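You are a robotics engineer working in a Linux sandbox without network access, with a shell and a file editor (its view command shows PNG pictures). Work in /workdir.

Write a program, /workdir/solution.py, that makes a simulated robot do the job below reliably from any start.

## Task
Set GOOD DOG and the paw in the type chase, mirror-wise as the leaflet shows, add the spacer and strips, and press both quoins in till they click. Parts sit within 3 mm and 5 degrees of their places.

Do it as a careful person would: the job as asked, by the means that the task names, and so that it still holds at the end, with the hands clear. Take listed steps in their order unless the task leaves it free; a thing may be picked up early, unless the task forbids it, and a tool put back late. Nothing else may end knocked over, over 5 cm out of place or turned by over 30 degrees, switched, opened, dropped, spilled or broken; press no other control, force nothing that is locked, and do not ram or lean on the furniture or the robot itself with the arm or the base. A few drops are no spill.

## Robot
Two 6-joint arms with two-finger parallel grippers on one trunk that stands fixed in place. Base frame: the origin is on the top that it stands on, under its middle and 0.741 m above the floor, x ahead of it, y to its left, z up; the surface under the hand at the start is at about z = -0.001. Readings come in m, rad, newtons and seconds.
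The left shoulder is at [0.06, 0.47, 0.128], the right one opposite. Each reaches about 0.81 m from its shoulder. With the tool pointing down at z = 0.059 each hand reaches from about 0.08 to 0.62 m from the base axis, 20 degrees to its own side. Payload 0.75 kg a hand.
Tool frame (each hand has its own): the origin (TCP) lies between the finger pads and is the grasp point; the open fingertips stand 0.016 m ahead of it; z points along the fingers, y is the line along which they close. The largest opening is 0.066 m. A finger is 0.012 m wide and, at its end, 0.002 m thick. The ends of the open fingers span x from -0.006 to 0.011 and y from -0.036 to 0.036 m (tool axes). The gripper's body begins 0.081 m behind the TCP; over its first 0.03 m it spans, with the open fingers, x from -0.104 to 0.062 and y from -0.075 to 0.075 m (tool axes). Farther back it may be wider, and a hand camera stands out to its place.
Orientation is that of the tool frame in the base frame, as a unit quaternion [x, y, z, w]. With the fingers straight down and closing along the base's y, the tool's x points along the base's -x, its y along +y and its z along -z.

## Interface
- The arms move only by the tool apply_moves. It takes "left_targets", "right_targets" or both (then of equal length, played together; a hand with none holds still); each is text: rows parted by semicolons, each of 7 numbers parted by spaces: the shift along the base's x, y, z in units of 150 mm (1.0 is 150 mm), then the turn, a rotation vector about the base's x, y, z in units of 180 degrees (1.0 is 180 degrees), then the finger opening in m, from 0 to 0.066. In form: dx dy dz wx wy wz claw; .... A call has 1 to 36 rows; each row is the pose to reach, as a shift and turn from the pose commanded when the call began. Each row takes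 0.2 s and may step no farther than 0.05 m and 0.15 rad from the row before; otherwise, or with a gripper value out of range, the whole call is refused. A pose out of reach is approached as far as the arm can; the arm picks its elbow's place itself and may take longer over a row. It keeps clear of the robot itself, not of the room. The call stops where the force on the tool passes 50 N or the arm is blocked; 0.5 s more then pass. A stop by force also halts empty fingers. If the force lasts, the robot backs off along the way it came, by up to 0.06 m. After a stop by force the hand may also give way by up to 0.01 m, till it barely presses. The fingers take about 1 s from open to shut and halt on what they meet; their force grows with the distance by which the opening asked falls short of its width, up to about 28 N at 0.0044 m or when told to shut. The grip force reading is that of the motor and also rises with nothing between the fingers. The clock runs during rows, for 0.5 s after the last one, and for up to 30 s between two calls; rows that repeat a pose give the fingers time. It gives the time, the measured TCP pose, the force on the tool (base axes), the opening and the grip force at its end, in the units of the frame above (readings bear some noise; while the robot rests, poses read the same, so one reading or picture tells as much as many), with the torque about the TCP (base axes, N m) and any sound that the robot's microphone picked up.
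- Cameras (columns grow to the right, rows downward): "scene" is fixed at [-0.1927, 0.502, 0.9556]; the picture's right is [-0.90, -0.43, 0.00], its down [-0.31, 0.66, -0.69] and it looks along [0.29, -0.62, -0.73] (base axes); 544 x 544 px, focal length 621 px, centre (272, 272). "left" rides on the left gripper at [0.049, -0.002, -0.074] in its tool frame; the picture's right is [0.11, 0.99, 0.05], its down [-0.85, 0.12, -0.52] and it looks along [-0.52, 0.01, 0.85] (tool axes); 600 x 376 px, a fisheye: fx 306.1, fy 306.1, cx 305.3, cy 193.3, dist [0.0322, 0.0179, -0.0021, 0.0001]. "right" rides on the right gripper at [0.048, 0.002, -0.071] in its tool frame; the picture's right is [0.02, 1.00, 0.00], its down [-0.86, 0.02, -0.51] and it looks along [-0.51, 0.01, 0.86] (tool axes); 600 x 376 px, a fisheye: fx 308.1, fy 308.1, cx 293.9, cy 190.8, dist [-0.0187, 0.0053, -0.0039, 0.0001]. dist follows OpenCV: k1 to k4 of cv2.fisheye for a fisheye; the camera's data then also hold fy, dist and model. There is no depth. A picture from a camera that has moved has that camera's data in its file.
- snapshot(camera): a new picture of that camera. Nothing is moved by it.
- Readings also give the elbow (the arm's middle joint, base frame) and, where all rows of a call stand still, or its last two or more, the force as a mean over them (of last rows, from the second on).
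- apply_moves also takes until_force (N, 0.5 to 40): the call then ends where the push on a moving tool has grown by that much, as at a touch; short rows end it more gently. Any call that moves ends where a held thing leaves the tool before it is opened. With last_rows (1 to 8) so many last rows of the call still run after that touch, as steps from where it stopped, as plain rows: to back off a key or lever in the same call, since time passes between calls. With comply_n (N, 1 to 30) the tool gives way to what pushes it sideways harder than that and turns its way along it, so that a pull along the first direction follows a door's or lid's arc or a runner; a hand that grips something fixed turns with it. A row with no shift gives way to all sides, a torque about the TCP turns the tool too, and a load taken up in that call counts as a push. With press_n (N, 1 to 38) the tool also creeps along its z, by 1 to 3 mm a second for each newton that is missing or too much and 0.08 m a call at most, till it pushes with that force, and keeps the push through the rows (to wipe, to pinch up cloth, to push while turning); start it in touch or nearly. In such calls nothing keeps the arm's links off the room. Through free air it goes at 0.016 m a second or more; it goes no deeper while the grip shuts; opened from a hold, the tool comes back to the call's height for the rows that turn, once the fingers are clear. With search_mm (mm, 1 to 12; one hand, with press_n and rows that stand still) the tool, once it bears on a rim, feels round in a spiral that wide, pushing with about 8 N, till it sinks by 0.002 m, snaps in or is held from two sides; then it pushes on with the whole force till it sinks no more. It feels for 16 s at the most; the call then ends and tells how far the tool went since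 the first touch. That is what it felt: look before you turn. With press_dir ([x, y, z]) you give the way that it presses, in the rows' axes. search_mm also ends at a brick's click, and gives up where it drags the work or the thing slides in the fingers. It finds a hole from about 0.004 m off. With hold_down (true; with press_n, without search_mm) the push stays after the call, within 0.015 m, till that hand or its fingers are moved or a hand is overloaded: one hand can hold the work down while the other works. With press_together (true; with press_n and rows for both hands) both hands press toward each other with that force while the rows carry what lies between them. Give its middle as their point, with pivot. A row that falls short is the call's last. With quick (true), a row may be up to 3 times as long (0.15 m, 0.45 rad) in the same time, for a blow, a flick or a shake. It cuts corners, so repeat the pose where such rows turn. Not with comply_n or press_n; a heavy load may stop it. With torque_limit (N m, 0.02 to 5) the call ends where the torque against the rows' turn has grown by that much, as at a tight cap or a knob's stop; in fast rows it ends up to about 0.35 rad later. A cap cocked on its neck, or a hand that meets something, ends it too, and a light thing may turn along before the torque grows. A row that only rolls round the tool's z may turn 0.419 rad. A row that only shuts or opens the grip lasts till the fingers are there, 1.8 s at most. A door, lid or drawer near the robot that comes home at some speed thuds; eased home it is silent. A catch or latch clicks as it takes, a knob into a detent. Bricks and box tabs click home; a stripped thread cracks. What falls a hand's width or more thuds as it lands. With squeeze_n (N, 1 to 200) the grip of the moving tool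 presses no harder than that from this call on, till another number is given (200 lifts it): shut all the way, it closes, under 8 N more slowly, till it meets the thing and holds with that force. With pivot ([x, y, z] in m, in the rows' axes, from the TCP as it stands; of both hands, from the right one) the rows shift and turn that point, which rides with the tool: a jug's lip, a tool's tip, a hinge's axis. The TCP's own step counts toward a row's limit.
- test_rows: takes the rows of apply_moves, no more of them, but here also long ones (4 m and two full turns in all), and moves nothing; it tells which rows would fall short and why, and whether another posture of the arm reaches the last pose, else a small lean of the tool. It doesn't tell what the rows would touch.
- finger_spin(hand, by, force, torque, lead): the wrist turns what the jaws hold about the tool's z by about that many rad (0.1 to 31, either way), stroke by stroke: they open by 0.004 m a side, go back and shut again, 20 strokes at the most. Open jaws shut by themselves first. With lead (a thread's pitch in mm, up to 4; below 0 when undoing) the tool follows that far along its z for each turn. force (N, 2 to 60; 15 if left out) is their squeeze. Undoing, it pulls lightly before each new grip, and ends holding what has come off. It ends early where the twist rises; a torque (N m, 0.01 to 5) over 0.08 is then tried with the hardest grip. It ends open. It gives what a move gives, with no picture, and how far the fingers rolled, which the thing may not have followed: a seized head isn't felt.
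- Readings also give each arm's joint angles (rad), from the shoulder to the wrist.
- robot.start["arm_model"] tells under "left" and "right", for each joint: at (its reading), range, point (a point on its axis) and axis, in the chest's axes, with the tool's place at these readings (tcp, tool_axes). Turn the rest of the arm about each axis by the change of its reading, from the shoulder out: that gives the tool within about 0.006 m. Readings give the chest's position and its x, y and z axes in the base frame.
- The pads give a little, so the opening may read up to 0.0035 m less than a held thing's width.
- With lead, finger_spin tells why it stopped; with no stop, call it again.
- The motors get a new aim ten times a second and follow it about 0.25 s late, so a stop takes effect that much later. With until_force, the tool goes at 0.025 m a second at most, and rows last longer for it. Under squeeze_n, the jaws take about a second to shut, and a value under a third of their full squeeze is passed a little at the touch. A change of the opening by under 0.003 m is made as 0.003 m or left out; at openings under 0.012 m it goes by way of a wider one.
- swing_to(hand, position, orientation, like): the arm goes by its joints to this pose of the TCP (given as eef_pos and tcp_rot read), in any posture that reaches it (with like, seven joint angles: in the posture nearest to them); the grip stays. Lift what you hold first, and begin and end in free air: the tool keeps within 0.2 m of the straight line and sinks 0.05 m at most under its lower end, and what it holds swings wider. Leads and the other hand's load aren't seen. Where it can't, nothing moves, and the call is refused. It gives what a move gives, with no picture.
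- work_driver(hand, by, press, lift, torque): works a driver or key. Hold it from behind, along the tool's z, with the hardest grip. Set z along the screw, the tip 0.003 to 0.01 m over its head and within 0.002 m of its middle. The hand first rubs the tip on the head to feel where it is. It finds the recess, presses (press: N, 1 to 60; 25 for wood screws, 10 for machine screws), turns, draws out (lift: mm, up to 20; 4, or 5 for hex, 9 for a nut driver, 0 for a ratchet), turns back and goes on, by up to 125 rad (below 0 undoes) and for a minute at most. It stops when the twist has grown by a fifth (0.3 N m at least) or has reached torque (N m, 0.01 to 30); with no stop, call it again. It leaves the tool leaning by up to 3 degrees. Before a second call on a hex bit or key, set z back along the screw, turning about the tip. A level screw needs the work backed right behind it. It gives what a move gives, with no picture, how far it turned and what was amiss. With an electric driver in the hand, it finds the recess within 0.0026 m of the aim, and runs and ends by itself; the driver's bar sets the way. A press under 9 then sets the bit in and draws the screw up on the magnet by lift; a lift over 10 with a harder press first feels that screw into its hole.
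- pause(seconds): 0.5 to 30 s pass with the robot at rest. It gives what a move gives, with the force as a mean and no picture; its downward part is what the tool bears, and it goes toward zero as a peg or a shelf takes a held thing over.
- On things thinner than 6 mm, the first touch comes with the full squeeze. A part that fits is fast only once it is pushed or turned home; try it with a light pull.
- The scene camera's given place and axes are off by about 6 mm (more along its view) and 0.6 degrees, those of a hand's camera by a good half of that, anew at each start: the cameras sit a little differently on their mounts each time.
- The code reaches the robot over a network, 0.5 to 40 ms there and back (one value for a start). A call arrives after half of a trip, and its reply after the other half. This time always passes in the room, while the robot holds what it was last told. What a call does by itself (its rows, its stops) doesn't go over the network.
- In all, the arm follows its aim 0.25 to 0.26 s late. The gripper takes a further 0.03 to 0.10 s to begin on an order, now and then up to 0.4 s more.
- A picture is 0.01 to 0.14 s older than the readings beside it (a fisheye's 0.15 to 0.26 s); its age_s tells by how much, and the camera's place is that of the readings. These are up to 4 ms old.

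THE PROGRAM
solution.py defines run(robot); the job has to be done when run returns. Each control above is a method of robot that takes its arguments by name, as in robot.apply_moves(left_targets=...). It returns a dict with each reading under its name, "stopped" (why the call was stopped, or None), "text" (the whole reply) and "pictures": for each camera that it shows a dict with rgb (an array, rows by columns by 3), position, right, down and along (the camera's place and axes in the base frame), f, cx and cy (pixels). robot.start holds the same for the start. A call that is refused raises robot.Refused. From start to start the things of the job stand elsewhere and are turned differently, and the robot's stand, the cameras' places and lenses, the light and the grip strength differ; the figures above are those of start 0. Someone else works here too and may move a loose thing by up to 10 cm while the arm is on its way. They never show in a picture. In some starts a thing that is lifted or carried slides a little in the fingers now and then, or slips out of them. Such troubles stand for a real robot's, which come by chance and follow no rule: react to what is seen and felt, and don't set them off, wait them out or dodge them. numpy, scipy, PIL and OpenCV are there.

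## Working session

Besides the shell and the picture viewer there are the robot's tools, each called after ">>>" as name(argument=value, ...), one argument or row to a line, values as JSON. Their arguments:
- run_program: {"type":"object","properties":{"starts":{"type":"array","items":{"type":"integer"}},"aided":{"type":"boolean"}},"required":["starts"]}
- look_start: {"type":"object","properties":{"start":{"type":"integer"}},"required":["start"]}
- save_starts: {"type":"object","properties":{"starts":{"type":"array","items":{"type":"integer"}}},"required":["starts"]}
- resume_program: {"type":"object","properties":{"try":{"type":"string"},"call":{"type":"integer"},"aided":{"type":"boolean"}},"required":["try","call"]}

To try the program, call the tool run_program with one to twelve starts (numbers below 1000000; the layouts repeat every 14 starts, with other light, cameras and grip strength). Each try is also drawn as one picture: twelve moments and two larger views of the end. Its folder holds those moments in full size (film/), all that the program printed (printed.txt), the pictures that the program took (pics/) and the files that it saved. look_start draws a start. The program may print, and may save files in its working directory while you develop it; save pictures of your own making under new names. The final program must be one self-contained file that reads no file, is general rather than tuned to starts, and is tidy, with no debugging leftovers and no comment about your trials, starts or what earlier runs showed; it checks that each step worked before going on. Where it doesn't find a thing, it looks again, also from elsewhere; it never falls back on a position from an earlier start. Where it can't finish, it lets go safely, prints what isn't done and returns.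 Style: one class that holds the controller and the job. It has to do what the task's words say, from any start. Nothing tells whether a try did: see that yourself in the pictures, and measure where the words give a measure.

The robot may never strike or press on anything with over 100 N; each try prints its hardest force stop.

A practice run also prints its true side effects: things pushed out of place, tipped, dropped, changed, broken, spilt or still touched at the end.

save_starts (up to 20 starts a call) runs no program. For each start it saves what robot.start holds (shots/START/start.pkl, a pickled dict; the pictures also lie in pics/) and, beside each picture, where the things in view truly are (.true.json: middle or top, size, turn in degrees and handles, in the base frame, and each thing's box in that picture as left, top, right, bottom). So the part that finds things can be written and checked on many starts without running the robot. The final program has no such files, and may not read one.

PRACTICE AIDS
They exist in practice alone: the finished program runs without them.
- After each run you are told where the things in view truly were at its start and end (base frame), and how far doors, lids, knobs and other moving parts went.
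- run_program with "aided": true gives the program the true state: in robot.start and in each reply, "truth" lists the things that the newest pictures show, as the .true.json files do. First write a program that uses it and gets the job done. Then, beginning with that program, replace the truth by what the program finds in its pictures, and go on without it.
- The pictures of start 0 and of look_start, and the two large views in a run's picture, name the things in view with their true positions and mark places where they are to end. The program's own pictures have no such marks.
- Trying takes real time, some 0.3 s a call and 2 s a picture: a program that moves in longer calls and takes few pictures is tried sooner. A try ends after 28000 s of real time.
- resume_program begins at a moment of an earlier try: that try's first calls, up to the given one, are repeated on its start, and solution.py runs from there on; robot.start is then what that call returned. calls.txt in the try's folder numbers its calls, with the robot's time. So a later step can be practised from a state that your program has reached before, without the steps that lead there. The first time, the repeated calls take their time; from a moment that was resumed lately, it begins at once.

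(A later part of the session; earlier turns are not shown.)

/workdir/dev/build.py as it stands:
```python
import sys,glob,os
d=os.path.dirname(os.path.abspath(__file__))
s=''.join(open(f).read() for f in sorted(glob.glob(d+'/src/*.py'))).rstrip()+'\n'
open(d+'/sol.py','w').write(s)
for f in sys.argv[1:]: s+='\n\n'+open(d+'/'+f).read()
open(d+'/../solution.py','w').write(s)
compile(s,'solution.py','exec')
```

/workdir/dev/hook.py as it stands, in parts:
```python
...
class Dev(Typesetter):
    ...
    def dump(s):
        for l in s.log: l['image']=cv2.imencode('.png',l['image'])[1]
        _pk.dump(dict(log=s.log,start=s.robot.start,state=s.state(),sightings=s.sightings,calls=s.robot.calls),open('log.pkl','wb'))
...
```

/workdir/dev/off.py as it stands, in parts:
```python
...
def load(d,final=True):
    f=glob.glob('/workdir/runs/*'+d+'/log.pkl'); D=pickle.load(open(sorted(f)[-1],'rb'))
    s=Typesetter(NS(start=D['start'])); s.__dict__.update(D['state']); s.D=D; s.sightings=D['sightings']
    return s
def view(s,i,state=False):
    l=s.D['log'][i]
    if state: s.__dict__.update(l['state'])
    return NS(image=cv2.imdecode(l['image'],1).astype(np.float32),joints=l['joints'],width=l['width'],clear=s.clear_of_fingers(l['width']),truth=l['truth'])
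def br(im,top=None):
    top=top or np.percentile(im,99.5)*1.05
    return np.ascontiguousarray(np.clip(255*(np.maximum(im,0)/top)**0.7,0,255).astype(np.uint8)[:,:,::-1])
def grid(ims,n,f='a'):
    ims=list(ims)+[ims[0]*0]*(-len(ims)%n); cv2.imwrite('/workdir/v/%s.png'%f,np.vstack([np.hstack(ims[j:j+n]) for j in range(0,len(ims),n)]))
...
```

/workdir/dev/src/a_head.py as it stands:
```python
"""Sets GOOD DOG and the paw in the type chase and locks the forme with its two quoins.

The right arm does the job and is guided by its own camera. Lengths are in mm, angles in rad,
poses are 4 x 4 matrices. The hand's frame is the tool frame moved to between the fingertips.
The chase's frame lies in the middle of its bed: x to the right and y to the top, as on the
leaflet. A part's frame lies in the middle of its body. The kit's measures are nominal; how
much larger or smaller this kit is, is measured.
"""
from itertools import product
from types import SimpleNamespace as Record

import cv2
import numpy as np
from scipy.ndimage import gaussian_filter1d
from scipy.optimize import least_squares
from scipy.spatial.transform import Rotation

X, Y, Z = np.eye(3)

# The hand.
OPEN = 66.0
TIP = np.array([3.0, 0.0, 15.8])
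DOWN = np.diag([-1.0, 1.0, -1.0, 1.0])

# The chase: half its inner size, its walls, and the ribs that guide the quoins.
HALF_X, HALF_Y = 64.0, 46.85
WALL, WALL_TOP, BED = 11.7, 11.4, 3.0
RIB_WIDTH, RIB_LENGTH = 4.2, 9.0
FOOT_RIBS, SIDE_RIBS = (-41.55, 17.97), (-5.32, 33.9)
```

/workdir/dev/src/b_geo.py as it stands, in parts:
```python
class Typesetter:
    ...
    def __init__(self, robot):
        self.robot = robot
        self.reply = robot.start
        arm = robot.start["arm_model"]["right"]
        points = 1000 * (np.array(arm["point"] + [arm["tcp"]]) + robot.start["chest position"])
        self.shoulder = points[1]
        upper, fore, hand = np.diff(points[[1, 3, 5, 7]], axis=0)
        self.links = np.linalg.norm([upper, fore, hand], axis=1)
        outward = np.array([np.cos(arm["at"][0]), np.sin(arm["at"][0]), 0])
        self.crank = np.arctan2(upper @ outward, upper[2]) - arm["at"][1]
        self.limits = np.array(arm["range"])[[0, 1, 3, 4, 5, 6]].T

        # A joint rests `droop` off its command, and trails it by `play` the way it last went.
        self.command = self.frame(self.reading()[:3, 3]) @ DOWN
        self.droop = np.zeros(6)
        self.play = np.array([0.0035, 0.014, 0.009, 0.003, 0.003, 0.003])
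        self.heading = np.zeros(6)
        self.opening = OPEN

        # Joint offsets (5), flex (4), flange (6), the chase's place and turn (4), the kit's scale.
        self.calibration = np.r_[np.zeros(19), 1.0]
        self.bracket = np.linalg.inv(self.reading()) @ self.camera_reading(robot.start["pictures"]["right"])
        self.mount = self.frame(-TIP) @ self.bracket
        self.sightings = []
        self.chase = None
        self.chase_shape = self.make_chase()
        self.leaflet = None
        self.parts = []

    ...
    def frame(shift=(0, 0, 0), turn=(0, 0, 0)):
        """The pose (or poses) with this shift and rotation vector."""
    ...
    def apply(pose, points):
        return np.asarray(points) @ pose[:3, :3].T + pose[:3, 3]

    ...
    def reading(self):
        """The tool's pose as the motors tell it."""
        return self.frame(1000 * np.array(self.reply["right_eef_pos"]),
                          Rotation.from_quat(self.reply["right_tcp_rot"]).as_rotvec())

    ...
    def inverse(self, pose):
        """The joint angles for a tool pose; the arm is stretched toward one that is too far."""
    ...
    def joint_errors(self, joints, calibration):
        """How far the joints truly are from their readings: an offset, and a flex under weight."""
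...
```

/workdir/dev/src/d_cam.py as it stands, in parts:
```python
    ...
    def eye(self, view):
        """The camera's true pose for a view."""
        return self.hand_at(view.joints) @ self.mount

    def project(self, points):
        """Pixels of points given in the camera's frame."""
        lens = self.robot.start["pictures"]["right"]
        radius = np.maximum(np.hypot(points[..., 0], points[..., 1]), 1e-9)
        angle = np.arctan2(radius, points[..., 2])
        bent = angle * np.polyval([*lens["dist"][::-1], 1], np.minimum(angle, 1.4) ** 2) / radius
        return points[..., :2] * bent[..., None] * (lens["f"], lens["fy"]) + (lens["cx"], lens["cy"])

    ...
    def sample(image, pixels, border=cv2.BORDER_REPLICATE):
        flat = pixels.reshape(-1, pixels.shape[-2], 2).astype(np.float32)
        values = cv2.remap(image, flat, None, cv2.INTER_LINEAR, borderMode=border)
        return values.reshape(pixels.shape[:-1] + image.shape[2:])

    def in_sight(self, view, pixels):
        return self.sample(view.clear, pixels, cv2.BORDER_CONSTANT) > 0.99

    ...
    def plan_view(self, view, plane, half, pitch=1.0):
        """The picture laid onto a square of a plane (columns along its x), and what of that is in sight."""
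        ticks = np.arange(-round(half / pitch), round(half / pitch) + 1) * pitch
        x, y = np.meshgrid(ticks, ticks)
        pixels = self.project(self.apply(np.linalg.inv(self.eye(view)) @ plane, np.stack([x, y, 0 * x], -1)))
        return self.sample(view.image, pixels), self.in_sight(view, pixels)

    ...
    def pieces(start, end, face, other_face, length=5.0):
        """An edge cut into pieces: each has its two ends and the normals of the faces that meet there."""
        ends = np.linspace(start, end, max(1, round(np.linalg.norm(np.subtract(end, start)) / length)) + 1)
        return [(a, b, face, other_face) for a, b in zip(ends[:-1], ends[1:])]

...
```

```bash
cd /workdir/dev/src; cat d_cam.py e_calib.py
```

```text
    # ------------------------------------------------------------------ the camera

    def camera_reading(self, picture):
        axes = np.transpose([picture["right"], picture["down"], picture["along"]])
        return self.frame(1000 * np.array(picture["position"]), Rotation.from_matrix(axes).as_rotvec())

    def look(self):
        """Takes a picture with the hand's camera."""
        picture = self.robot.snapshot(camera="right")["pictures"]["right"]
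        joints = self.inverse(self.camera_reading(picture) @ np.linalg.inv(self.bracket))
        return Record(image=np.asarray(picture["rgb"], np.float32), joints=joints, width=self.width,
                      clear=self.clear_of_fingers(self.width))

    def eye(self, view):
        """The camera's true pose for a view."""
        return self.hand_at(view.joints) @ self.mount

    def project(self, points):
        """Pixels of points given in the camera's frame."""
        lens = self.robot.start["pictures"]["right"]
        radius = np.maximum(np.hypot(points[..., 0], points[..., 1]), 1e-9)
        angle = np.arctan2(radius, points[..., 2])
        bent = angle * np.polyval([*lens["dist"][::-1], 1], np.minimum(angle, 1.4) ** 2) / radius
        return points[..., :2] * bent[..., None] * (lens["f"], lens["fy"]) + (lens["cx"], lens["cy"])

    @staticmethod
    def sample(image, pixels, border=cv2.BORDER_REPLICATE):
        flat = pixels.reshape(-1, pixels.shape[-2], 2).astype(np.float32)
        values = cv2.remap(image, flat, None, cv2.INTER_LINEAR, borderMode=border)
        return values.reshape(pixels.shape[:-1] + image.shape[2:])

    def in_sight(self, view, pixels):
        return self.sample(view.clear, pixels, cv2.BORDER_CONSTANT) > 0.99

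    @staticmethod
    def finger_corners(width, side, rise):
        """Corners of a finger's section `rise` above its tip: near inner, far inner, near outer."""
        inner, outer = width / 2 + 0.093 * rise, width / 2 + 1.5 + 0.443 * rise
        near, far = 5 + 0.196 * rise, -5 - 0.349 * rise
        return np.array([(near, side * inner, -rise), (far, side * inner, -rise), (near, side * outer, -rise)])

    def clear_of_fingers(self, width):
        """The part of the picture that the fingers leave free."""
        covered = np.zeros(np.shape(self.robot.start["pictures"]["right"]["rgb"])[:2], np.uint8)
        for side, rise in product((-1, 1), range(0, 80, 8)):
            corners = np.vstack([self.finger_corners(width, side, rise + more) for more in (0, 8)])
            if rise >= 48:
                corners = np.vstack([corners, corners + (3, side * 25, 0)])
            pixels = self.project(self.apply(np.linalg.inv(self.mount), corners))
            cv2.fillConvexPoly(covered, cv2.convexHull(np.int32(pixels.round())), 1)
        clear = 1 - cv2.dilate(covered, np.ones((7, 7), np.uint8)).astype(np.float32)
        clear[:2] = clear[-2:] = clear[:, :12] = clear[:, -12:] = 0
        return clear

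    def viewpoint(self, spot, distance, yaw, lean=(0, 0, 0)):
        """The hand pose that shows a spot in the free part of the picture, ahead of the fingers."""
        lens = self.robot.start["pictures"]["right"]
        tip = self.apply(np.linalg.inv(self.mount), 5 * X)
        angle = 0.55 * np.arctan2(tip[1], tip[2]) - 0.45 * lens["cy"] / lens["fy"]
        ahead = self.apply(self.mount, distance * np.array([0, np.sin(angle), np.cos(angle)]))
        return self.frame(spot, lean) @ self.upright((0, 0, 0), yaw) @ self.frame(-ahead * (1, 0, 1))

    def plan_view(self, view, plane, half, pitch=1.0):
        """The picture laid onto a square of a plane (columns along its x), and what of that is in sight."""
        ticks = np.arange(-round(half / pitch), round(half / pitch) + 1) * pitch
        x, y = np.meshgrid(ticks, ticks)
        pixels = self.project(self.apply(np.linalg.inv(self.eye(view)) @ plane, np.stack([x, y, 0 * x], -1)))
        return self.sample(view.image, pixels), self.in_sight(view, pixels)

    # ------------------------------------------------------------------ fitting shapes to edges

    @staticmethod
    def pieces(start, end, face, other_face, length=5.0):
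        """An edge cut into pieces: each has its two ends and the normals of the faces that meet there."""
        ends = np.linspace(start, end, max(1, round(np.linalg.norm(np.subtract(end, start)) / length)) + 1)
        return [(a, b, face, other_face) for a, b in zip(ends[:-1], ends[1:])]

    def make_chase(self):
        x, y, rib = HALF_X, HALF_Y, RIB_WIDTH / 2
        ribs = [(at - rib, -y, at + rib, RIB_LENGTH - y) for at in FOOT_RIBS]
        ribs += [(x - RIB_LENGTH, at - rib, x, at + rib) for at in SIDE_RIBS]
        outer = (-x - WALL, -y - WALL, x + WALL, y + WALL)
        walls = [(*outer[:2], -x, outer[3]), (x, *outer[1:]), (*outer[:3], -y), (outer[0], y, *outer[2:])]
        edges = []
        for box, way in [(outer, 1), ((-x, -y, x, y), -1)] + [(box, 1) for box in ribs]:
            corners = np.array([(box[i], box[j], 0) for i, j in ((0, 1), (2, 1), (2, 3), (0, 3))])
            for a, b in zip(corners, np.roll(corners, -1, 0)):
                face = way * np.cross(b - a, Z) / np.linalg.norm(b - a)
                edges += self.pieces(a + WALL_TOP * Z, b + WALL_TOP * Z, face, Z)
                if box != outer:
                    edges += self.pieces(a, b, face, face)
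        boxes = [((*box[:2], -BED), (*box[2:], WALL_TOP)) for box in walls + ribs]
        return Record(edges=np.array(edges), boxes=np.array(boxes))

    def edge_candidates(self, view, pixels, reach, masked=True):
        """For each edge piece: its normal, and the offsets and strengths of sharp steps beside it."""
        along = pixels[:, -1] - pixels[:, 0]
        normal = along[:, ::-1] * (-1, 1) / (np.linalg.norm(along, axis=1, keepdims=True) + 1e-9)
        offsets = np.arange(-reach - 5, reach + 5.1, 0.5)
        comb = pixels[:, :, None] + normal[:, None, None] * offsets[:, None]
        profile = self.sample(view.image, comb).mean(1)
        fine, broad = (2 * gaussian_filter1d(profile, blur, axis=1, order=1, mode="nearest") for blur in (1.6, 6))
        sharp = np.maximum(((fine - broad) * fine).sum(2), 0) / (np.linalg.norm(fine, axis=2) + 1e-6)
        strength = sharp / np.sqrt(3 * gaussian_filter1d(profile.mean(2), 3, axis=1, mode="nearest") + 30)
        strength *= abs(offsets) <= reach
        if masked:
            strength *= self.in_sight(view, comb[:, 0]) & self.in_sight(view, comb[:, -1])
        left, middle, right = sharp[:, :-2], sharp[:, 1:-1], sharp[:, 2:]
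        peaks = np.where((middle > left) & (middle >= right), strength[:, 1:-1], 0)
        exact = offsets[1:-1] + np.clip(0.25 * (left - right) / np.minimum(left - 2 * middle + right, -1e-6), -1, 1)
        best = np.argsort(-peaks, axis=1)[:, :4]
        return normal, np.take_along_axis(exact, best, 1), np.take_along_axis(peaks, best, 1)

    def hidden(self, points, eye, solids):
        """Which points the solids (pairs of shape and pose) hide from the eye."""
        blocked = np.zeros(points.shape[:-1], bool)
        for shape, pose in solids:
            local = self.apply(np.linalg.inv(pose), points)[..., None, :]
            ray = self.apply(np.linalg.inv(pose), eye) - local + 1e-9
            low = (shape.boxes[:, 0] * self.scale + 0.2 - local) / ray
            high = (shape.boxes[:, 1] * self.scale - 0.2 - local) / ray
            blocked |= (np.maximum(np.minimum(low, high).max(-1), 0) < np.maximum(low, high).min(-1)).any(-1)
        return blocked

    def fit(self, view, shape, guess, spread, blurs=(3, 2, 1.3, 0.9), solids=()):
        """Fits a shape's pose to the picture's edges.

        `spread` tells how far it may be from the guess (shift and turn, in its own axes) and `blurs`
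        how many pixels an edge may be off, round by round. The result tells what share of the edges
        in sight was found (`support`), how many were in sight, and how sure the pose is.
        """
        eye = self.eye(view)
        to_camera = np.linalg.inv(eye)
        prior = np.diag(1 / np.square(spread))
        nudges = self.frame(0.01 * np.eye(6)[:, :3], 0.0001 * np.eye(6)[:, 3:])
        found = Record(pose=guess, support=0.0, count=0, share=0.0, sureness=np.zeros((6, 6)))
        for blur in blurs:
            pose = found.pose
            ends = shape.edges[:, :2] * self.scale
            sight = self.apply(np.linalg.inv(pose), eye[:3, 3]) - ends.mean(1)
            facing = np.einsum("nfk,nk->nf", shape.edges[:, 2:], sight).max(1) > 0.1 * np.linalg.norm(sight, axis=1)
            seen = facing & self.in_sight(view, self.project(self.apply(to_camera @ pose, ends))).all(1)
            seen &= ~self.hidden(self.apply(pose, ends), eye[:3, 3], [(shape, pose), *solids]).any(1)
            if seen.sum() < 6:
                return Record(pose=guess, support=0.0, count=0, share=0.0, sureness=np.zeros((6, 6)))
            points = ends[seen, :1] + np.linspace(0.08, 0.92, 7)[:, None] * (ends[seen, 1:] - ends[seen, :1])
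            pixels = self.project(self.apply(to_camera @ pose, points))
            normal, offsets, strength = self.edge_candidates(view, pixels, np.ceil(2.5 * blur + 1))
            trust = strength ** 2 / (strength ** 2 + (0.08 + 0.04 * blur) ** 2)
            for _ in range(4):
                moved = np.array([self.apply(to_camera @ each, points[:, 3]) for each in (pose, *(pose @ nudges))])
                across = ((self.project(moved) - pixels[:, 3]) * normal).sum(2)
                slope = (across[1:] - across[0]).T / np.repeat([0.01, 0.0001], 3)
                gaps = offsets - across[0][:, None]
                votes = trust * np.exp(-0.5 * (gaps / blur) ** 2)
                weight = 1 / (votes.sum(1) + 0.3) / blur ** 2
                sureness = slope.T @ (slope * (votes.sum(1) * weight)[:, None])
                pull = slope.T @ ((votes * gaps).sum(1) * weight) - prior @ self.difference(guess, pose)
                step = np.linalg.solve(sureness + prior, pull)
                pose = pose @ self.frame(step[:3], step[3:])
            found = Record(pose=pose, support=votes.max(1).mean(), count=seen.sum(),
                           share=seen.sum() / facing.sum(), sureness=sureness)
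        return found

    # ------------------------------------------------------------------ calibration

    def calibrate_mount(self, views):
        """Finds where the camera sits on the hand from the outline of the open fingers."""
        view = Record(image=np.percentile([each.image for each in views], 75, axis=0).astype(np.float32))
        edges = []
        for side in (-1, 1):
            tip, low, high = (self.finger_corners(views[0].width, side, rise) for rise in (0, 2, 25))
            edges += self.pieces(tip[0] - 1.5 * X, tip[1] + 1.5 * X, Z, Z, 2)
            edges += self.pieces(low[1], high[1], Z, Z, 4) + self.pieces(low[2], high[2], Z, Z, 4)
        ends = np.array(edges)[:, :2]
        points = ends[:, :1] + np.linspace(0, 1, 7)[:, None] * (ends[:, 1:] - ends[:, :1])
        for reach in (36, 24, 16, 8, 4, 3):
            to_camera = np.linalg.inv(self.mount)
            pixels = self.project(self.apply(to_camera, points))
            normal, offsets, _ = self.edge_candidates(view, pixels, reach, masked=False)

            def gaps(shift):
                moved = self.project(self.apply(to_camera, points[:, 3] - shift))
                return ((moved - pixels[:, 3]) * normal).sum(1) - offsets[:, 0]

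            solved = least_squares(gaps, np.zeros(3), loss="soft_l1", f_scale=reach / 10)
            self.mount = self.frame(solved.x) @ self.mount
        for each in views:
            each.clear = self.clear_of_fingers(each.width)
        return np.median(abs(solved.fun)) < 1

    def spot_chase(self, view, around):
        """Looks for the chase's dark frame anywhere near a point of the table."""
        pitch, half = 2.0, 280
        image, seen = self.plan_view(view, self.frame(around), half, pitch)
        shade = np.log(image.mean(2) + 5)
        shade[~seen] = np.median(shade[seen])
        x, y = np.meshgrid(*[np.arange(-55, 56) * pitch] * 2)
        matches = []
        for yaw, size in product(np.radians(np.arange(-180, 0, 4)), (0.9, 1.0, 1.1)):
            out = np.maximum(abs(x * np.cos(yaw) + y * np.sin(yaw)) / size - HALF_X,
                             abs(y * np.cos(yaw) - x * np.sin(yaw)) / size - HALF_Y)
            bands = [np.float32((out > low) & (out < low + WALL)) for low in (-WALL - 6, 0, WALL + 2)]
            bed, wall, table = (cv2.matchTemplate(shade, band / band.sum(), cv2.TM_CCORR) for band in bands)
            _, score, _, corner = cv2.minMaxLoc(np.minimum(bed, table) + 0.5 * (bed + table) - 2 * wall)
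            matches.append((score, yaw, size, corner))
        _, yaw, size, corner = max(matches)
        eye = self.eye(view)[:3, 3]
        place = around + (*((np.array(corner) + 55) * pitch - half), 0)
        place = eye + (place - eye) * self.scale / size - 0.7 * WALL_TOP * Z
        tilts = 0.07 * np.array([0 * X, X, -X, Y, -Y])
        fits = [self.fit(view, self.chase_shape, self.frame(place, tilt) @ self.frame(turn=Z * (yaw + flip)),
                         (20, 20, 30, 0.1, 0.1, 0.1), (6, 4, 3, 2, 2, 1.3, 0.9))
                for flip, tilt in product((0, np.pi), tilts)]
        return max(fits, key=lambda found: found.support)

    def note_sighting(self, view, found):
        """Keeps a sighting of the chase for the calibration."""
        doubt = np.linalg.inv(found.sureness + 1e-4 * np.eye(6)) + np.diag([0.2] * 3 + [0.002] * 3) ** 2
        seen = np.linalg.inv(self.eye(view)) @ found.pose
        seen[:3, 3] /= self.scale
        self.sightings.append((view.joints, seen, np.linalg.inv(np.linalg.cholesky(doubt))))

    def calibrate_arm(self):
        """Fits the arm's errors, the chase's place and the kit's scale to all sightings of the chase."""
        joints, seen, weights = map(np.array, zip(*self.sightings))
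        spread = np.array([0.03, 0.03, 0.08, 0.06, 0.06] + [0.012] * 4 + [1.0] * 3 + [0.006] * 3)

        def misfit(values):
            scaled = seen.copy()
            scaled[:, :3, 3] *= values[19]
            chase = self.frame(values[15:18], Z * values[18])
            gaps = self.difference(self.hand_at(joints, values) @ self.mount @ scaled, chase)
            return np.r_[np.einsum("nij,nj->ni", weights, gaps).ravel(), values[:15] / spread, (values[19] - 1) / 0.06]

        self.calibration = least_squares(misfit, self.calibration, loss="soft_l1", f_scale=2,
                                         x_scale=np.r_[spread, 10, 10, 10, 0.03, 0.03]).x
        self.chase = self.frame(self.calibration[15:18], Z * self.calibration[18])

    def find_chase(self):
        """Finds the chase and learns the arm's errors by viewing it from several sides."""
        views = []
        spots = np.array([(330, -170, 10), (250, -130, 10), (380, -100, 10)], float)
        for spot in spots:
            self.move(self.viewpoint(spot, 340, 0.3))
            views.append(self.look())
        if not self.calibrate_mount(views):
            raise RuntimeError("the fingers were not found in the hand camera's picture")
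        fits = [self.spot_chase(view, spot) for view, spot in zip(views, spots)]
        view, found = max(zip(views, fits), key=lambda pair: pair[1].support ** 2 * pair[1].count)
        if found.support < 0.4:
            raise RuntimeError("the chase was not found")
        self.calibration[15:19] = *found.pose[:3, 3], self.yaw_of(found.pose)
        self.note_sighting(view, found)
        self.calibrate_arm()
        stations = [(240, 0.0, (0, 0)), (190, -0.8, (0.3, 0)), (150, 0.0, (0, 0)), (180, 0.8, (0, -0.35)),
                    (150, 1.6, (0, 0)), (200, 2.3, (-0.25, 0)), (160, 3.1, (0, 0)), (260, 1.6, (0.2, 0))]
        for distance, yaw, lean in stations:
            self.move(self.viewpoint(self.chase[:3, 3], distance, yaw, (*lean, 0)))
            views.append(self.look())
            self.sight_chase(views[-1], (8, 6, 4, 3, 2, 1.3, 0.9))
        self.sightings = []
        for view in views:
            found = self.fit(view, self.chase_shape, self.chase, (5, 5, 5, 0.02, 0.02, 0.02))
            if found.support > 0.4:
                self.note_sighting(view, found)
        if len(self.sightings) < 6:
            raise RuntimeError("the chase was not seen well enough to guide the arm")
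        self.calibrate_arm()
        return views

    def sight_chase(self, view, blurs):
        fits = [self.fit(view, self.chase_shape, self.chase, (10, 10, 10, 0.02, 0.02, 0.05), blurs[skip:])
                for skip in (0, 3)]
        found = max(fits, key=lambda each: each.support)
        if found.support > 0.4:
            self.note_sighting(view, found)
            self.calibrate_arm()
        return found
```

View /workdir/start0/pics/000_scene.png

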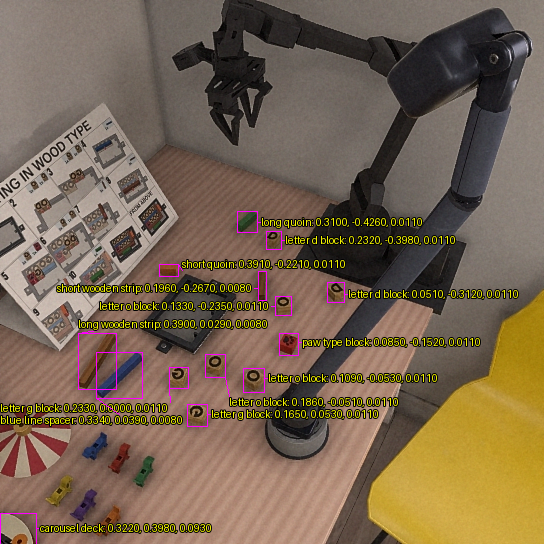

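View /workdir/start0/pics/000_right.png

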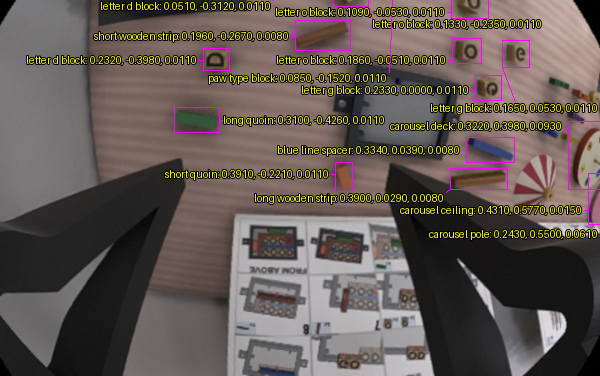

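```bash
cd /workdir; ls . runs v shots | head -150; cat start0/pics/000_right.true.json 2>/dev/null | head -50; ls start0 start0/pics; ls runs/009_start2; tail -30 runs/009_start2/calls.txt
```

```text
.:
dev
pics
runs
shots
solution.py
start0
v

runs:
002_start1
003_start0
004_start0
005_start0
008_start0
008_start4
009_start101
009_start109
009_start111
009_start114
009_start116
009_start123
009_start131
009_start136
009_start2
009_start3
009_start7
009_start9

shots:
0
1
10
100
101
102
103
104
105
106
107
108
109
11
110
111
112
113
114
115
116
117
118
119
12
120
121
122
123
124
125
126
127
128
129
13
130
131
132
133
134
135
136
137
138
139
2
3
4
5
6
7
8
9

v:
a.png
b.png
r.png
sc0.png
sc1.png
start0:
pics

start0/pics:
000_left.json
000_left.png
000_right.json
000_right.png
000_scene.json
000_scene.png
calls.txt
film
film.png
log.pkl
pics
printed.txt
solution.py
trace.txt
13 17.6 s apply_moves
14 17.6 s snapshot
15 20.2 s apply_moves
16 20.2 s snapshot
17 22.6 s apply_moves
18 22.6 s snapshot
19 25.0 s apply_moves
20 25.0 s snapshot
21 28.6 s apply_moves
22 28.7 s snapshot
23 32.3 s apply_moves
24 32.3 s snapshot
25 34.0 s apply_moves
26 34.0 s snapshot
27 36.0 s apply_moves
28 36.0 s snapshot
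29 38.1 s apply_moves
30 38.1 s snapshot
31 40.1 s apply_moves
32 40.2 s snapshot
33 41.9 s apply_moves
34 41.9 s snapshot
35 43.8 s apply_moves
36 43.9 s snapshot
37 45.6 s apply_moves
38 45.6 s snapshot
39 47.3 s apply_moves
40 47.4 s snapshot
41 49.7 s apply_moves
42 49.7 s snapshot
```

```bash
cd /workdir/dev; cat > t.py <<'E'
from off import *
ims=[]
for d in ['008_start4','009_start2','009_start7','009_start109','009_start116','009_start131']:
    s=load(d)
    for i in (12,15): ims.append(br(view(s,i).image)[:250])
grid(ims,2)
a=s.robot.start['arm_model']['right']; print(a['range'],s.links,s.crank,s.shoulder)
for c in s.D['calls'][:3]: print(c[1],c[3]['text'][:1500],'\n', list(c[3].keys()))
E
python3 t.py
```

```text
[[-3.05433, 3.05433], [-1.81514, 1.22173], [0.0, 0.0], [0.03491, 3.10669], [-3.05433, 3.05433], [-1.8326, 2.19911], [-3.05433, 3.05433]] [305.91 299.99 199.72] 0.1958537859285187 [  60.  -470.1  128. ]
apply_moves time: 2.1
left_eef_pos: [0.3952, 0.4696, 0.2033]
left_tcp_rot: [0.0, 1.0, 0.001, -0.007]
left_contact_force: [2.4, -0.2, 1.4]
left_ft_torque: [0.01, 0.19, 0.05]
left_width: 0.066
left_grip_force: 0.1
left_joint angles: [0.003, -0.066, 0.0, 1.733, -0.002, 1.491, 0.002]
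left_elbow: [0.0989, 0.4701, 0.4311]
right_eef_pos: [0.2915, -0.1795, 0.2564]
right_tcp_rot: [-0.15, 0.989, -0.009, -0.012]
right_contact_force: [-4.4, -5.2, -3.5]
right_ft_torque: [-0.05, 0.07, 0.0]
right_width: 0.066
right_grip_force: 0.0
right_joint angles: [0.895, 0.066, 0.0, 1.396, 0.003, 1.709, 0.595]
right_elbow: [0.11, -0.4082, 0.423]
right joints allow a turn about the tool's z of: [2.443, -3.665]
chest position: [-0.0, -0.0001, 0.128]
chest axes: [[1.0, 0.0, 0.0], [0.0, 1.0, 0.0], [0.0, 0.0, 1.0]] 
 ['stopped', 'text', 'time', 'left_eef_pos', 'left_tcp_rot', 'left_contact_force', 'left_ft_torque', 'left_width', 'left_grip_force', 'left_joint angles', 'left_elbow', 'right_eef_pos', 'right_tcp_rot', 'right_contact_force', 'right_ft_torque', 'right_width', 'right_grip_force', 'right_joint angles', 'right_elbow', "right joints allow a turn about the tool's z of", 'chest position', 'chest axes']
snapshot taken 
 ['stopped', 'text', 'taken']
apply_moves time: 3.7
left_eef_pos: [0.3952, 0.4696, 0.2033]
left_tcp_rot: [0.0, 1.0, 0.001, -0.007]
left_contact_force: [2.3, 0.2, 1.6]
left_ft_torque: [-0.02, 0.15, 0.0]
left_width: 0.066
left_grip_force: 0.1
left_joint angles: [0.003, -0.066, 0.0, 1.733, -0.002, 1.491, 0.002]
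left_elbow: [0.0989, 0.4701, 0.4311]
right_eef_pos: [0.2136, -0.1437, 0.2654]
right_tcp_rot: [-0.15, 0.989, 0.001, 0.003]
right_contact_force: [3.6, 6.9, 3.7]
right_ft_torque: [-0.11, 0.06, -0.05]
right_width: 0.066
right_grip_force: 0.1
right_joint angles: [1.133, 0.009, 0.0, 1.436, -0.003, 1.693, 0.831]
right_elbow: [0.0859, -0.4141, 0.4271]
right joints allow a turn about the tool's z of: [2.094, -3.84]
chest position: [-0.0, -0.0001, 0.128]
chest axes: [[1.0, 0.0, 0.0], [0.0, 1.0, 0.0], [0.0, 0.0, 1.0]] 
 ['stopped', 'text', 'time', 'left_eef_pos', 'left_tcp_rot', 'left_contact_force', 'left_ft_torque', 'left_width', 'left_grip_force', 'left_joint angles', 'left_elbow', 'right_eef_pos', 'right_tcp_rot', 'right_contact_force', 'right_ft_torque', 'right_width', 'right_grip_force', 'right_joint angles', 'right_elbow', "right joints allow a turn about the tool's z of", 'chest position', 'chest axes']
```

View /workdir/v/a.png

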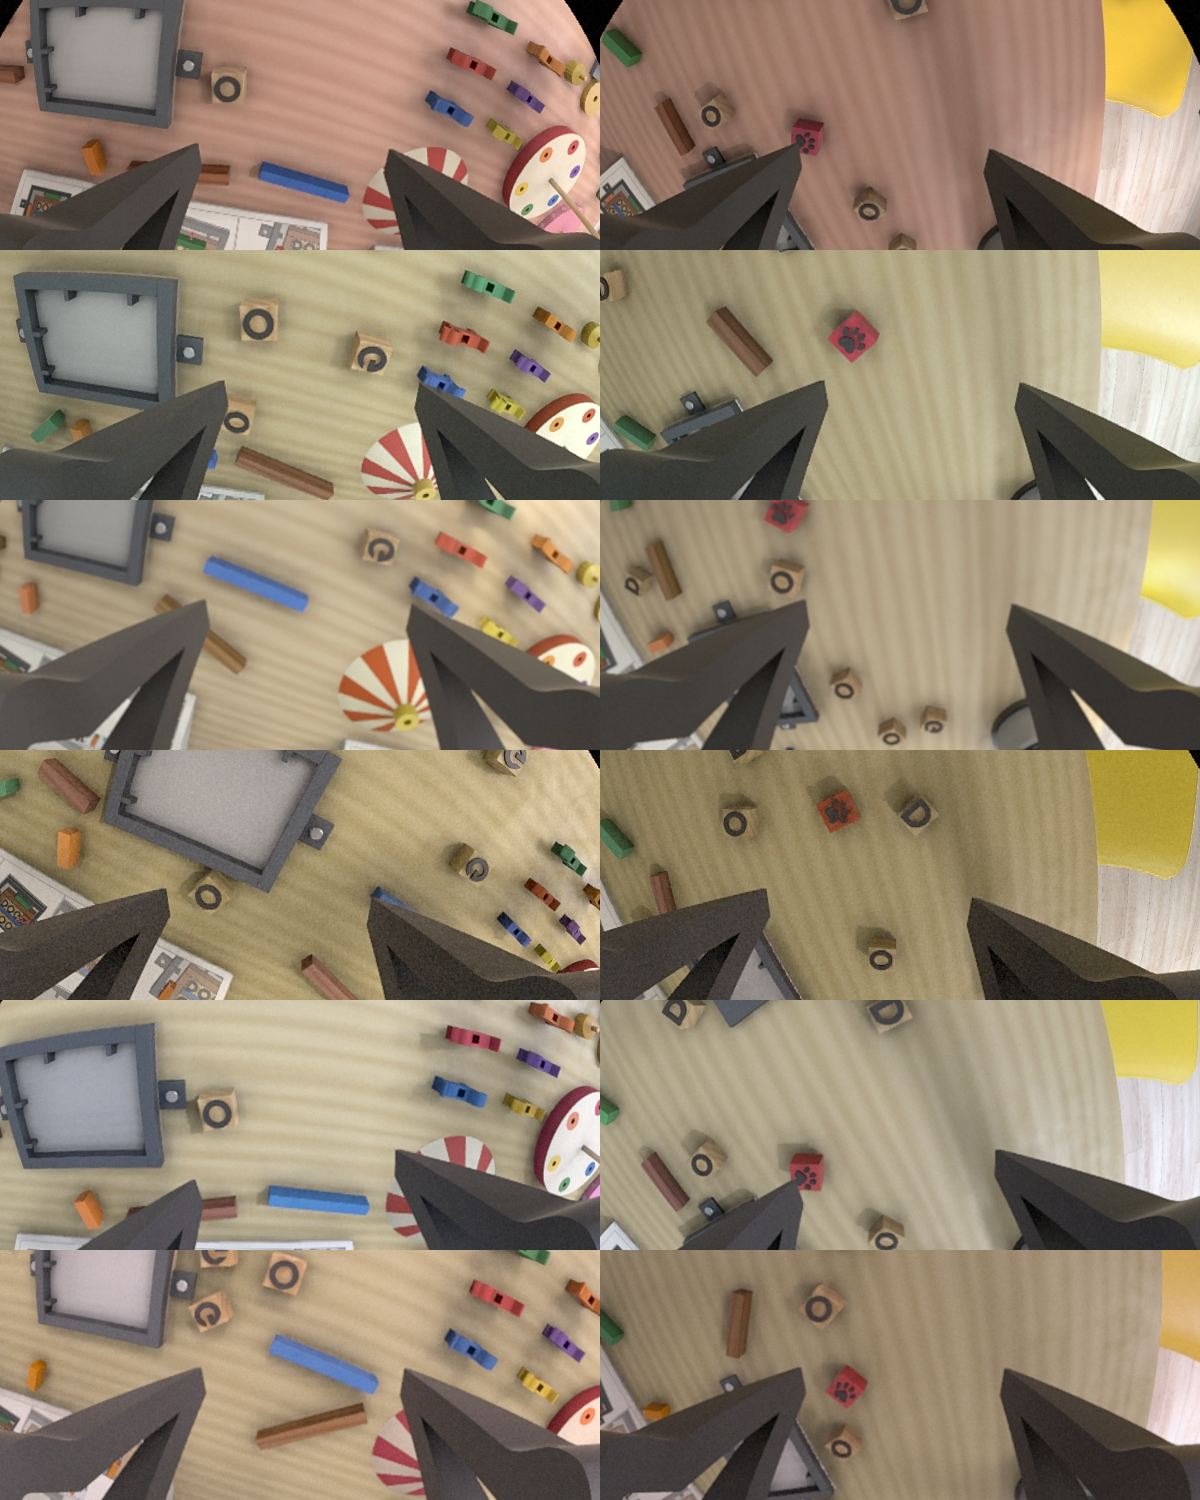

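```bash
cd /workdir/dev; cat > t.py <<'E'
from off import *
for d in ['008_start0','008_start4','009_start2','009_start3','009_start7','009_start109','009_start116','009_start131']:
    s=load(d); s.reply=s.robot.start
    r0=s.reading(); cmd=s.frame(r0[:3,3])@DOWN
    seq=[]
    for n,k,a,o in s.D['calls']:
        if k!='apply_moves' or 'right_targets' not in a: continue
        if o['stopped'] or 'out of reach' in o['text']: break
        rows=np.array([[float(x) for x in r.split()] for r in a['right_targets'].split(';')])
        cs=[]
        for r in rows:
            c=cmd.copy(); c[:3,3]+=r[:3]*150; c[:3,:3]=Rotation.from_rotvec(r[3:6]*np.pi).as_matrix()@cmd[:3,:3]; cs.append(c)
        s.reply=o; seq.append((np.array([cmd]+cs),s.joints)); cmd=cs[-1]
    def load_(j):
        e=s.joint_errors(j,np.r_[np.zeros(5),np.ones(4)]); return e
    def res(p):
        out=[]; q=s.inverse(r0)
        for cs,j in seq:
            c=cs.copy(); c[:,:3,3]+=p[:3]; J=s.inverse(c)
            J=J+load_(J)*np.r_[0,p[3:7],0]
            for x in J: q=np.clip(q,x-abs(p[7:13]),x+abs(p[7:13]))
            out.append(q-j); q=j
        return np.r_[np.ravel(out)*1000,p[:3]*.05]
    r=least_squares(res,np.r_[0,0,0,0,0,0,0,s.play],x_scale=np.r_[1,1,1,[.001]*10],loss='soft_l1')
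    print(d,len(seq),r0[:3,3],'off',r.x[:3].round(1),'g',(r.x[3:7]*1000).round(1),'play',(r.x[7:]*1000).round(1),'rms',np.sqrt((r.fun[:-3].reshape(-1,6)**2).mean(0)).round(1))
print(r.fun[:-3].reshape(-1,6).round(1).T)
E
python3 t.py
```

```text
008_start0 15 [ 264.  -324.9  334.8] off [-0.6  1.   1.6] g [ 9.9  9.7 -5.3 16.3] play [-0.2 11.7  7.1  3.1  2.9  3.2] rms [2.4 6.2 9.3 4.  5.9 3.5]
008_start4 15 [ 276.8 -394.7  236.6] off [0.8 0.9 3.4] g [13.6 10.4 20.  -6.1] play [ 1.6 13.6  8.3  1.3  4.5  1.6] rms [2.1 3.4 2.9 1.9 2.9 3.4]
009_start2 15 [ 351.1 -378.4  285.8] off [-1.1 -1.2  5.1] g [ 18.4   2.6  -4.  -26.9] play [ 2.5 10.   4.5  1.3  1.2  0.5] rms [2.7 4.3 6.9 2.7 5.7 3.7]
009_start3 15 [ 346.1 -386.2  283.8] off [-0.4 -0.2  4.8] g [ 14.9   9.8  25.  -10.4] play [ 2.  13.4  7.2  0.3  3.7  3.7] rms [2.2 3.1 4.6 3.1 3.4 3.3]
009_start7 15 [ 391.1 -415.   283.3] off [ 0.2 -0.2  4.4] g [ 10.6  10.3  23.7 -16.4] play [ 1.6 10.2  6.5 -0.3  3.3  1.8] rms [2.4 3.2 4.4 3.  3.1 3.9]
009_start109 2 [ 311.3 -405.6  238.9] off [3.7 6.6 3.9] g [  -8.    34.8 -513.8  143.2] play [ 0.1 12.3 10.6  2.2  1.2 -0. ] rms [0.2 0.  0.  0.1 0.  0.1]
009_start116 15 [ 272.6 -317.5  326.8] off [-0.4 -0.7  2.5] g [13.8  8.   1.4  0.9] play [-0.  13.3  7.8  0.8  5.   2.1] rms [2.2 3.3 3.7 4.4 2.9 4.9]
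009_start131 15 [ 311.  -341.3  295.6] off [0.1 0.7 3.5] g [13.7  8.   9.8 24.9] play [ 2.5 11.3  8.8  1.8  4.4  2.1] rms [3.2 2.7 3.2 2.2 3.8 3.5]
[[-0.9  3.9  0.6 -1.8  0.3  1.3  3.1 -0.2  4.2  2.  -3.1 -0.9 -4.6 -3.7  7.8]
 [-4.4 -0.   1.3 -2.8  0.4 -0.8  0.8  1.1  0.6  4.5  2.8 -0.7  0.3 -7.  -1.4]
 [-0.9 -0.5 -2.9  0.2  1.9  3.4  0.4 -1.2  2.5 -6.6 -6.6  5.6 -0.6  0.1  1.8]
 [-1.9  1.2  3.2 -0.  -1.4  0.9 -4.9  2.8  0.   0.8 -0.7  2.   2.4 -3.1  0.9]
 [ 0.1  1.2  0.5 -0.9 -0.6 -7.2 -2.7  0.4 -9.4  4.   4.1 -3.8  3.   1.9 -2.8]
 [-0.3  5.8 -0.  -5.3 -1.2  1.7  6.4 -6.1 -0.3 -1.4 -1.9  1.7  3.2 -1.2  4.5]]
```

```bash
cd /workdir/dev; python3 - <<'E'
import re
p='src/a_head.py'; s=open(p).read()
s=s.replace("WALL, WALL_TOP, BED = 11.7, 11.4, 3.0","WALL, WALL_TOP, BED = 11.7, 11.4, 6.5")
s=s.replace('''SIDE_RIBS = (-41.55, 17.97), (-5.32, 33.9)
''','''SIDE_RIBS = (-41.55, 17.97), (-5.32, 33.9)

# The parts: their sizes, how far a sign stands out of its block, and the hues of the plain ones.
SIZES = {"D": (22, 26, 22), "O": (26, 26, 22), "G": (24, 26, 22), "paw": (26, 26, 22),
         "spacer": (98, 12, 17), "short strip": (64, 14, 17), "long strip": (112, 14, 17),
         "short quoin": (34, 14, 22), "long quoin": (54, 14, 22)}
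TYPE = ("D", "O", "G", "paw")
RELIEF = 1.2
HUES = {"spacer": 220, "short strip": 20, "long strip": 20, "short quoin": 25, "long quoin": 130}
''')
s=s.replace('''        self.leaflet = None
''','''        self.shapes = {kind: self.make_part(kind) for kind in SIZES}
        self.white = np.ones(3)
        self.leaflet = None
''')
open(p,'w').write(s)
E
cat > src/f_parts.py <<'E'

    # ------------------------------------------------------------------ the parts' looks

    @staticmethod
    def sign(kind, x, y):
        """Where a block's face is raised, when it stands the right way round in the chase."""
        def oval(u, v, a, b):
            return (u / a) ** 2 + (v / b) ** 2 < 1

        if kind == "O":
            return oval(x, y, 11.2, 11.5) & ~oval(x, y, 6.5, 6.8)
        if kind == "G":
            ring = ~oval(x, y, 5.5, 6.8) & ~((x < 0) & (y > 1.2) & (y < 5.2))
            return oval(x, y, 10.3, 11.5) & (ring | (x < -0.5) & (y > -3) & (y <= 1.2))
        if kind == "D":
            bow = np.minimum(x - 1.5, 0)
            return oval(bow, y, 10.5, 11.2) & (x < 9.1) & ~(oval(bow, y, 6.0, 6.5) & (x < 4.6))
        u, v = abs(x) - 8.3, y - 2.3
        toes = oval(abs(x) - 3.2, y - 7.3, 2.1, 3.2) | oval(0.94 * u - 0.34 * v, 0.34 * u + 0.94 * v, 2.1, 3.2)
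        return toes | oval(x, y + 3, 4.6, 4.8) | oval(abs(x) - 3.7, y + 5.5, 3.3, 3.2)

    def make_part(self, kind):
        """A part's edges and body; for a block also its sign's look from above, every 5 degrees."""
        half = np.array(SIZES[kind]) / 2
        edges, stamps = [], []
        for (along, a, b), s, t in product(((X, Y, Z), (Y, Z, X), (Z, X, Y)), (-1, 1), (-1, 1)):
            middle = (s * a + t * b) * half
            edges += self.pieces(middle - along * half, middle + along * half, s * a, t * b)
        if kind in TYPE:
            raised = self.sign(kind, *np.meshgrid(*[np.arange(-260, 261) / 20] * 2))
            for contour in cv2.findContours(np.uint8(raised), cv2.RETR_LIST, cv2.CHAIN_APPROX_NONE)[0]:
                corners = np.insert(cv2.approxPolyDP(contour, 3, True)[:, 0] / 20 - 13, 2, half[2], axis=1)
                for a, b in zip(corners, np.roll(corners, -1, 0)):
                    out = np.cross(Z, b - a) / np.linalg.norm(b - a)
                    edges += self.pieces(a, b, out, out)
                    edges += self.pieces(a + RELIEF * Z, b + RELIEF * Z, 0.2 * Z - out, 0.2 * Z - out)
            x, y = np.meshgrid(*[np.arange(-48, 49) / 4] * 2)
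            for yaw in np.radians(np.arange(0, 360, 5)):
                raised = self.sign(kind, x * np.cos(yaw) + y * np.sin(yaw), y * np.cos(yaw) - x * np.sin(yaw))
                stamps.append(self.normalised(-cv2.GaussianBlur(np.float32(raised), (0, 0), 3)[::4, ::4]))
        return Record(edges=np.array(edges), boxes=np.array([[-half, half]]), stamps=np.array(stamps))

    @staticmethod
    def normalised(patches):
        """The round middle of 25 x 25 patches, without their brightness and contrast."""
        values = patches[..., np.hypot(*np.mgrid[-12:13, -12:13]) < 13.2]
        values = values - values.mean(-1, keepdims=True)
        return values / (np.linalg.norm(values, axis=-1, keepdims=True) + 1e-6)

    def size(self, kind):
        return np.array(SIZES[kind]) * self.scale
E
python3 build.py; cat > t.py <<'E'
from off import *
import colorsys
names=['008_start0','008_start4']+['009_start%d'%i for i in (2,3,7,9,101,109,111,114,116,123,131,136)]
K={'letter d':'D','letter o':'O','letter g':'G','paw':'paw','blue':'spacer','short wood':'short strip','long wood':'long strip','short quoin':'short quoin','long quoin':'long quoin'}
out={}
for d in names:
    s=load(d); V=[view(s,i) for i in range(len(s.D['log']))]
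    T={}
    for v in V:
        for t in v.truth:
            k=[K[x] for x in K if t['name'].startswith(x) and 'dog' not in t['name']]
            if k: T[(k[0],)+tuple(np.round(t['centre'][:2],2))]=(k[0],np.array(t['centre'])*1000,np.radians(t['yaw']),np.array(t['size'])*1000)
    T=list(T.values())
    def gauge(g): return s.frame(s.shoulder,Z*g)@s.frame(-s.shoulder)
    def col(P,lim=330):
        cs=[]
        for v in V:
            e=s.eye(v); px=s.project(s.apply(np.linalg.inv(e),P))
            if s.in_sight(v,px).all() and np.linalg.norm(P[0]-e[:3,3])<lim: cs.append(s.sample(v.image,px).mean(0))
        return np.median(cs,0) if cs else np.ones(3)*np.nan
    def pose(t,g): return gauge(g)@s.frame(t[1],Z*(t[2]+(np.pi/2 if t[0] not in TYPE and t[3][0]<t[3][1] else 0)))
    def sc(g):
        r=0
        for t in T:
            if t[0] in('G','D'):
                for v in V[11:]:
                    im,seen=s.plan_view(v,pose(t,g)@s.frame(Z*11.6*s.scale),12*s.scale,s.scale)
                    if seen.all(): r+=s.normalised(im.mean(2))@s.shapes[t[0]].stamps[0]
        return r
    g=max(np.arange(-.07,.07,.006),key=sc); g=max(g+np.arange(-.004,.0041,.001),key=sc)
    out[d]=(g,[(t[0],pose(t,g)) for t in T])
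    w=col(s.apply(s.chase,[(x,y,0) for x in(-20,0,20) for y in (-10,0,10)]))
    def h(c): c=c/w; a=colorsys.rgb_to_hsv(*c); return '%4.0f %.2f %.2f'%((a[0]*360+60)%360-60,a[1],a[2])
    line='%-4s %d g%+.3f w%s'%(d[9:],len(T),g,w.round())
    for k in ['spacer','short strip','long strip','short quoin','long quoin','O','paw']:
        t=[t for t in T if t[0]==k]
        if not t: line+='|      -       '; continue
        t=t[0]; z=s.size(k)/2
        P=[(u*z[0],0,z[2]) for u in np.linspace(-.7,.7,9)] if k not in TYPE else [(u,v_,z[2]) for u in(-1,1) for v_ in(-1,1)] if k=='O' else [(u*10,v_*10,z[2]) for u in(-1,1) for v_ in(-1,1)]
        line+='|'+h(col(s.apply(pose(t,g),P),400))
    line+='|'+h(np.median(V[15].image[:120,200:400].reshape(-1,3),0))
    print(line)
pickle.dump(out,open('truth.pkl','wb'))
print([t for t in V[-1].truth if 'leaf' in t['name'] or 'quoin' in t['name']])
E
python3 t.py
```

```text
Traceback (most recent call last):
  File "/workdir/dev/t.py", line 30, in <module>
    g=max(np.arange(-.07,.07,.006),key=sc); g=max(g+np.arange(-.004,.0041,.001),key=sc)
  File "/workdir/dev/t.py", line 28, in sc
    if seen.all(): r+=s.normalised(im.mean(2))@s.shapes[t[0]].stamps[0]
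                                               ^^^^^^^^
AttributeError: 'Typesetter' object has no attribute 'shapes'
```

```bash
cd /workdir/dev; grep -n "shapes\|leaflet\|SIZES" sol.py | head; tail -c 400 src/a_head.py; grep -n "leaflet = None" src/*.py
```

```text
6:leaflet. A part's frame lies in the middle of its body. The kit's measures are nominal; how
32:SIZES = {"D": (22, 26, 22), "O": (26, 26, 22), "G": (24, 26, 22), "paw": (26, 26, 22),
69:        self.leaflet = None
330:    # ------------------------------------------------------------------ fitting shapes to edges
564:        half = np.array(SIZES[kind]) / 2
591:        return np.array(SIZES[kind]) * self.scale
 plain ones.
SIZES = {"D": (22, 26, 22), "O": (26, 26, 22), "G": (24, 26, 22), "paw": (26, 26, 22),
         "spacer": (98, 12, 17), "short strip": (64, 14, 17), "long strip": (112, 14, 17),
         "short quoin": (34, 14, 22), "long quoin": (54, 14, 22)}
TYPE = ("D", "O", "G", "paw")
RELIEF = 1.2
HUES = {"spacer": 220, "short strip": 20, "long strip": 20, "short quoin": 25, "long quoin": 130}


src/b_geo.py:30:        self.leaflet = None
```

```bash
cd /workdir/dev; python3 - <<'E'
p='src/b_geo.py'; s=open(p).read()
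s=s.replace('''        self.leaflet = None
''','''        self.shapes = {kind: self.make_part(kind) for kind in SIZES}
        self.white = np.ones(3)
        self.leaflet = None
''')
open(p,'w').write(s)
E
python3 build.py; python3 t.py
```

```text
0    13 g+0.002 w[93. 93. 96.]|  18 0.25 1.01|  26 0.56 0.84|  19 0.25 1.12|  19 0.25 1.06| 121 0.32 0.83|  32 0.38 1.12|  10 0.35 1.00|  19 0.23 1.52
4    13 g-0.008 w[99. 93. 90.]| 223 0.71 1.02|  18 0.60 0.71|  17 0.61 0.76|  23 0.83 1.18| 127 0.52 0.64|  33 0.37 0.97|  -7 0.60 0.96|  17 0.38 1.17
2    13 g+0.021 w[103. 109. 107.]| 221 0.65 1.03|  20 0.53 0.66|  21 0.54 0.74|  27 0.72 1.10| 134 0.43 0.63|  30 0.43 1.10|   1 0.57 0.98|  38 0.37 1.13
3    13 g+0.006 w[90. 93. 85.]| 219 0.57 1.04|  19 0.51 0.68|  18 0.51 0.88|  24 0.80 1.37| 130 0.49 0.83|  43 0.47 0.90|  15 0.69 1.01|  30 0.28 1.22
7    13 g-0.021 w[115. 114. 113.]| 222 0.60 1.26|  30 0.56 0.66|  29 0.56 0.84|  21 0.66 1.18| 119 0.38 0.63|  33 0.38 0.97|   6 0.61 0.98|  38 0.32 1.21
9    13 g+0.006 w[108. 104. 106.]| 227 0.68 1.45|  25 0.54 0.72|  25 0.54 0.78|  28 0.91 1.42| 136 0.57 0.85|  33 0.37 1.24|   1 0.64 1.19|  34 0.36 1.55
101  13 g+0.004 w[97. 79. 79.]| 215 0.59 0.97|  16 0.46 0.69|  16 0.46 0.81|  14 0.69 1.37| 114 0.53 0.86|  35 0.37 1.03|  -0 0.61 0.95|  43 0.32 1.10
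109  13 g+0.011 w[99. 93. 89.]| 219 0.54 0.91|  17 0.47 0.68|  19 0.45 0.85|  27 0.71 1.13| 136 0.42 0.68|  42 0.46 0.83|  19 0.68 0.68|  46 0.41 0.82
111  13 g-0.006 w[117. 130. 126.]| 216 0.61 1.07|  25 0.48 0.59|  26 0.50 0.78|  26 0.71 1.09| 132 0.43 0.64|  29 0.38 0.99|  -9 0.62 0.91|  39 0.32 1.12
114  13 g+0.021 w[141. 131. 117.]| 219 0.73 0.96|  19 0.54 0.67|  18 0.49 0.80|  18 0.75 0.96| 120 0.51 0.55|  43 0.51 0.82|  13 0.77 0.87|  40 0.49 1.03
116  13 g-0.006 w[84. 87. 95.]| 213 0.66 1.30|  14 0.47 0.80|  12 0.48 0.88|  22 0.78 1.63| 128 0.51 0.94|  36 0.42 1.12|   2 0.65 1.19|  41 0.37 1.29
123  13 g+0.013 w[84. 79. 79.]| 221 0.66 1.52|   9 0.47 0.80|   9 0.46 0.89|  21 0.71 1.23| 128 0.44 0.76|  32 0.43 1.17|   0 0.54 0.93|  15 0.21 1.24
131  13 g+0.003 w[138. 125. 128.]| 219 0.63 1.02|  25 0.56 0.58|  26 0.59 0.69|  30 0.88 1.03| 138 0.45 0.57|  31 0.45 0.84|   3 0.59 0.90|  45 0.35 0.91
136  13 g+0.018 w[112. 102.  99.]| 222 0.59 0.90|  29 0.64 0.75|  31 0.65 0.95|  27 0.79 1.37| 119 0.34 0.67|  32 0.35 1.11|  -1 0.45 0.92|  23 0.37 1.04
[{'name': 'short quoin', 'centre': [0.368, -0.317, 0.001], 'size': [0.013, 0.032, 0.021], 'yaw': -122.0, 'tilt': 0, 'foot_top_z': [-0.01, 0.011]}, {'name': 'long quoin', 'centre': [0.285, -0.488, 0.001], 'size': [0.051, 0.013, 0.021], 'yaw': -107.0, 'tilt': 0, 'foot_top_z': [-0.01, 0.011]}, {'name': 'leaflet', 'centre': [0.605, -0.199, 0.122], 'size': [0.417, 0.191, 0.263], 'yaw': -93.0, 'tilt': 0, 'foot_top_z': [-0.01, 0.254]}]
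```

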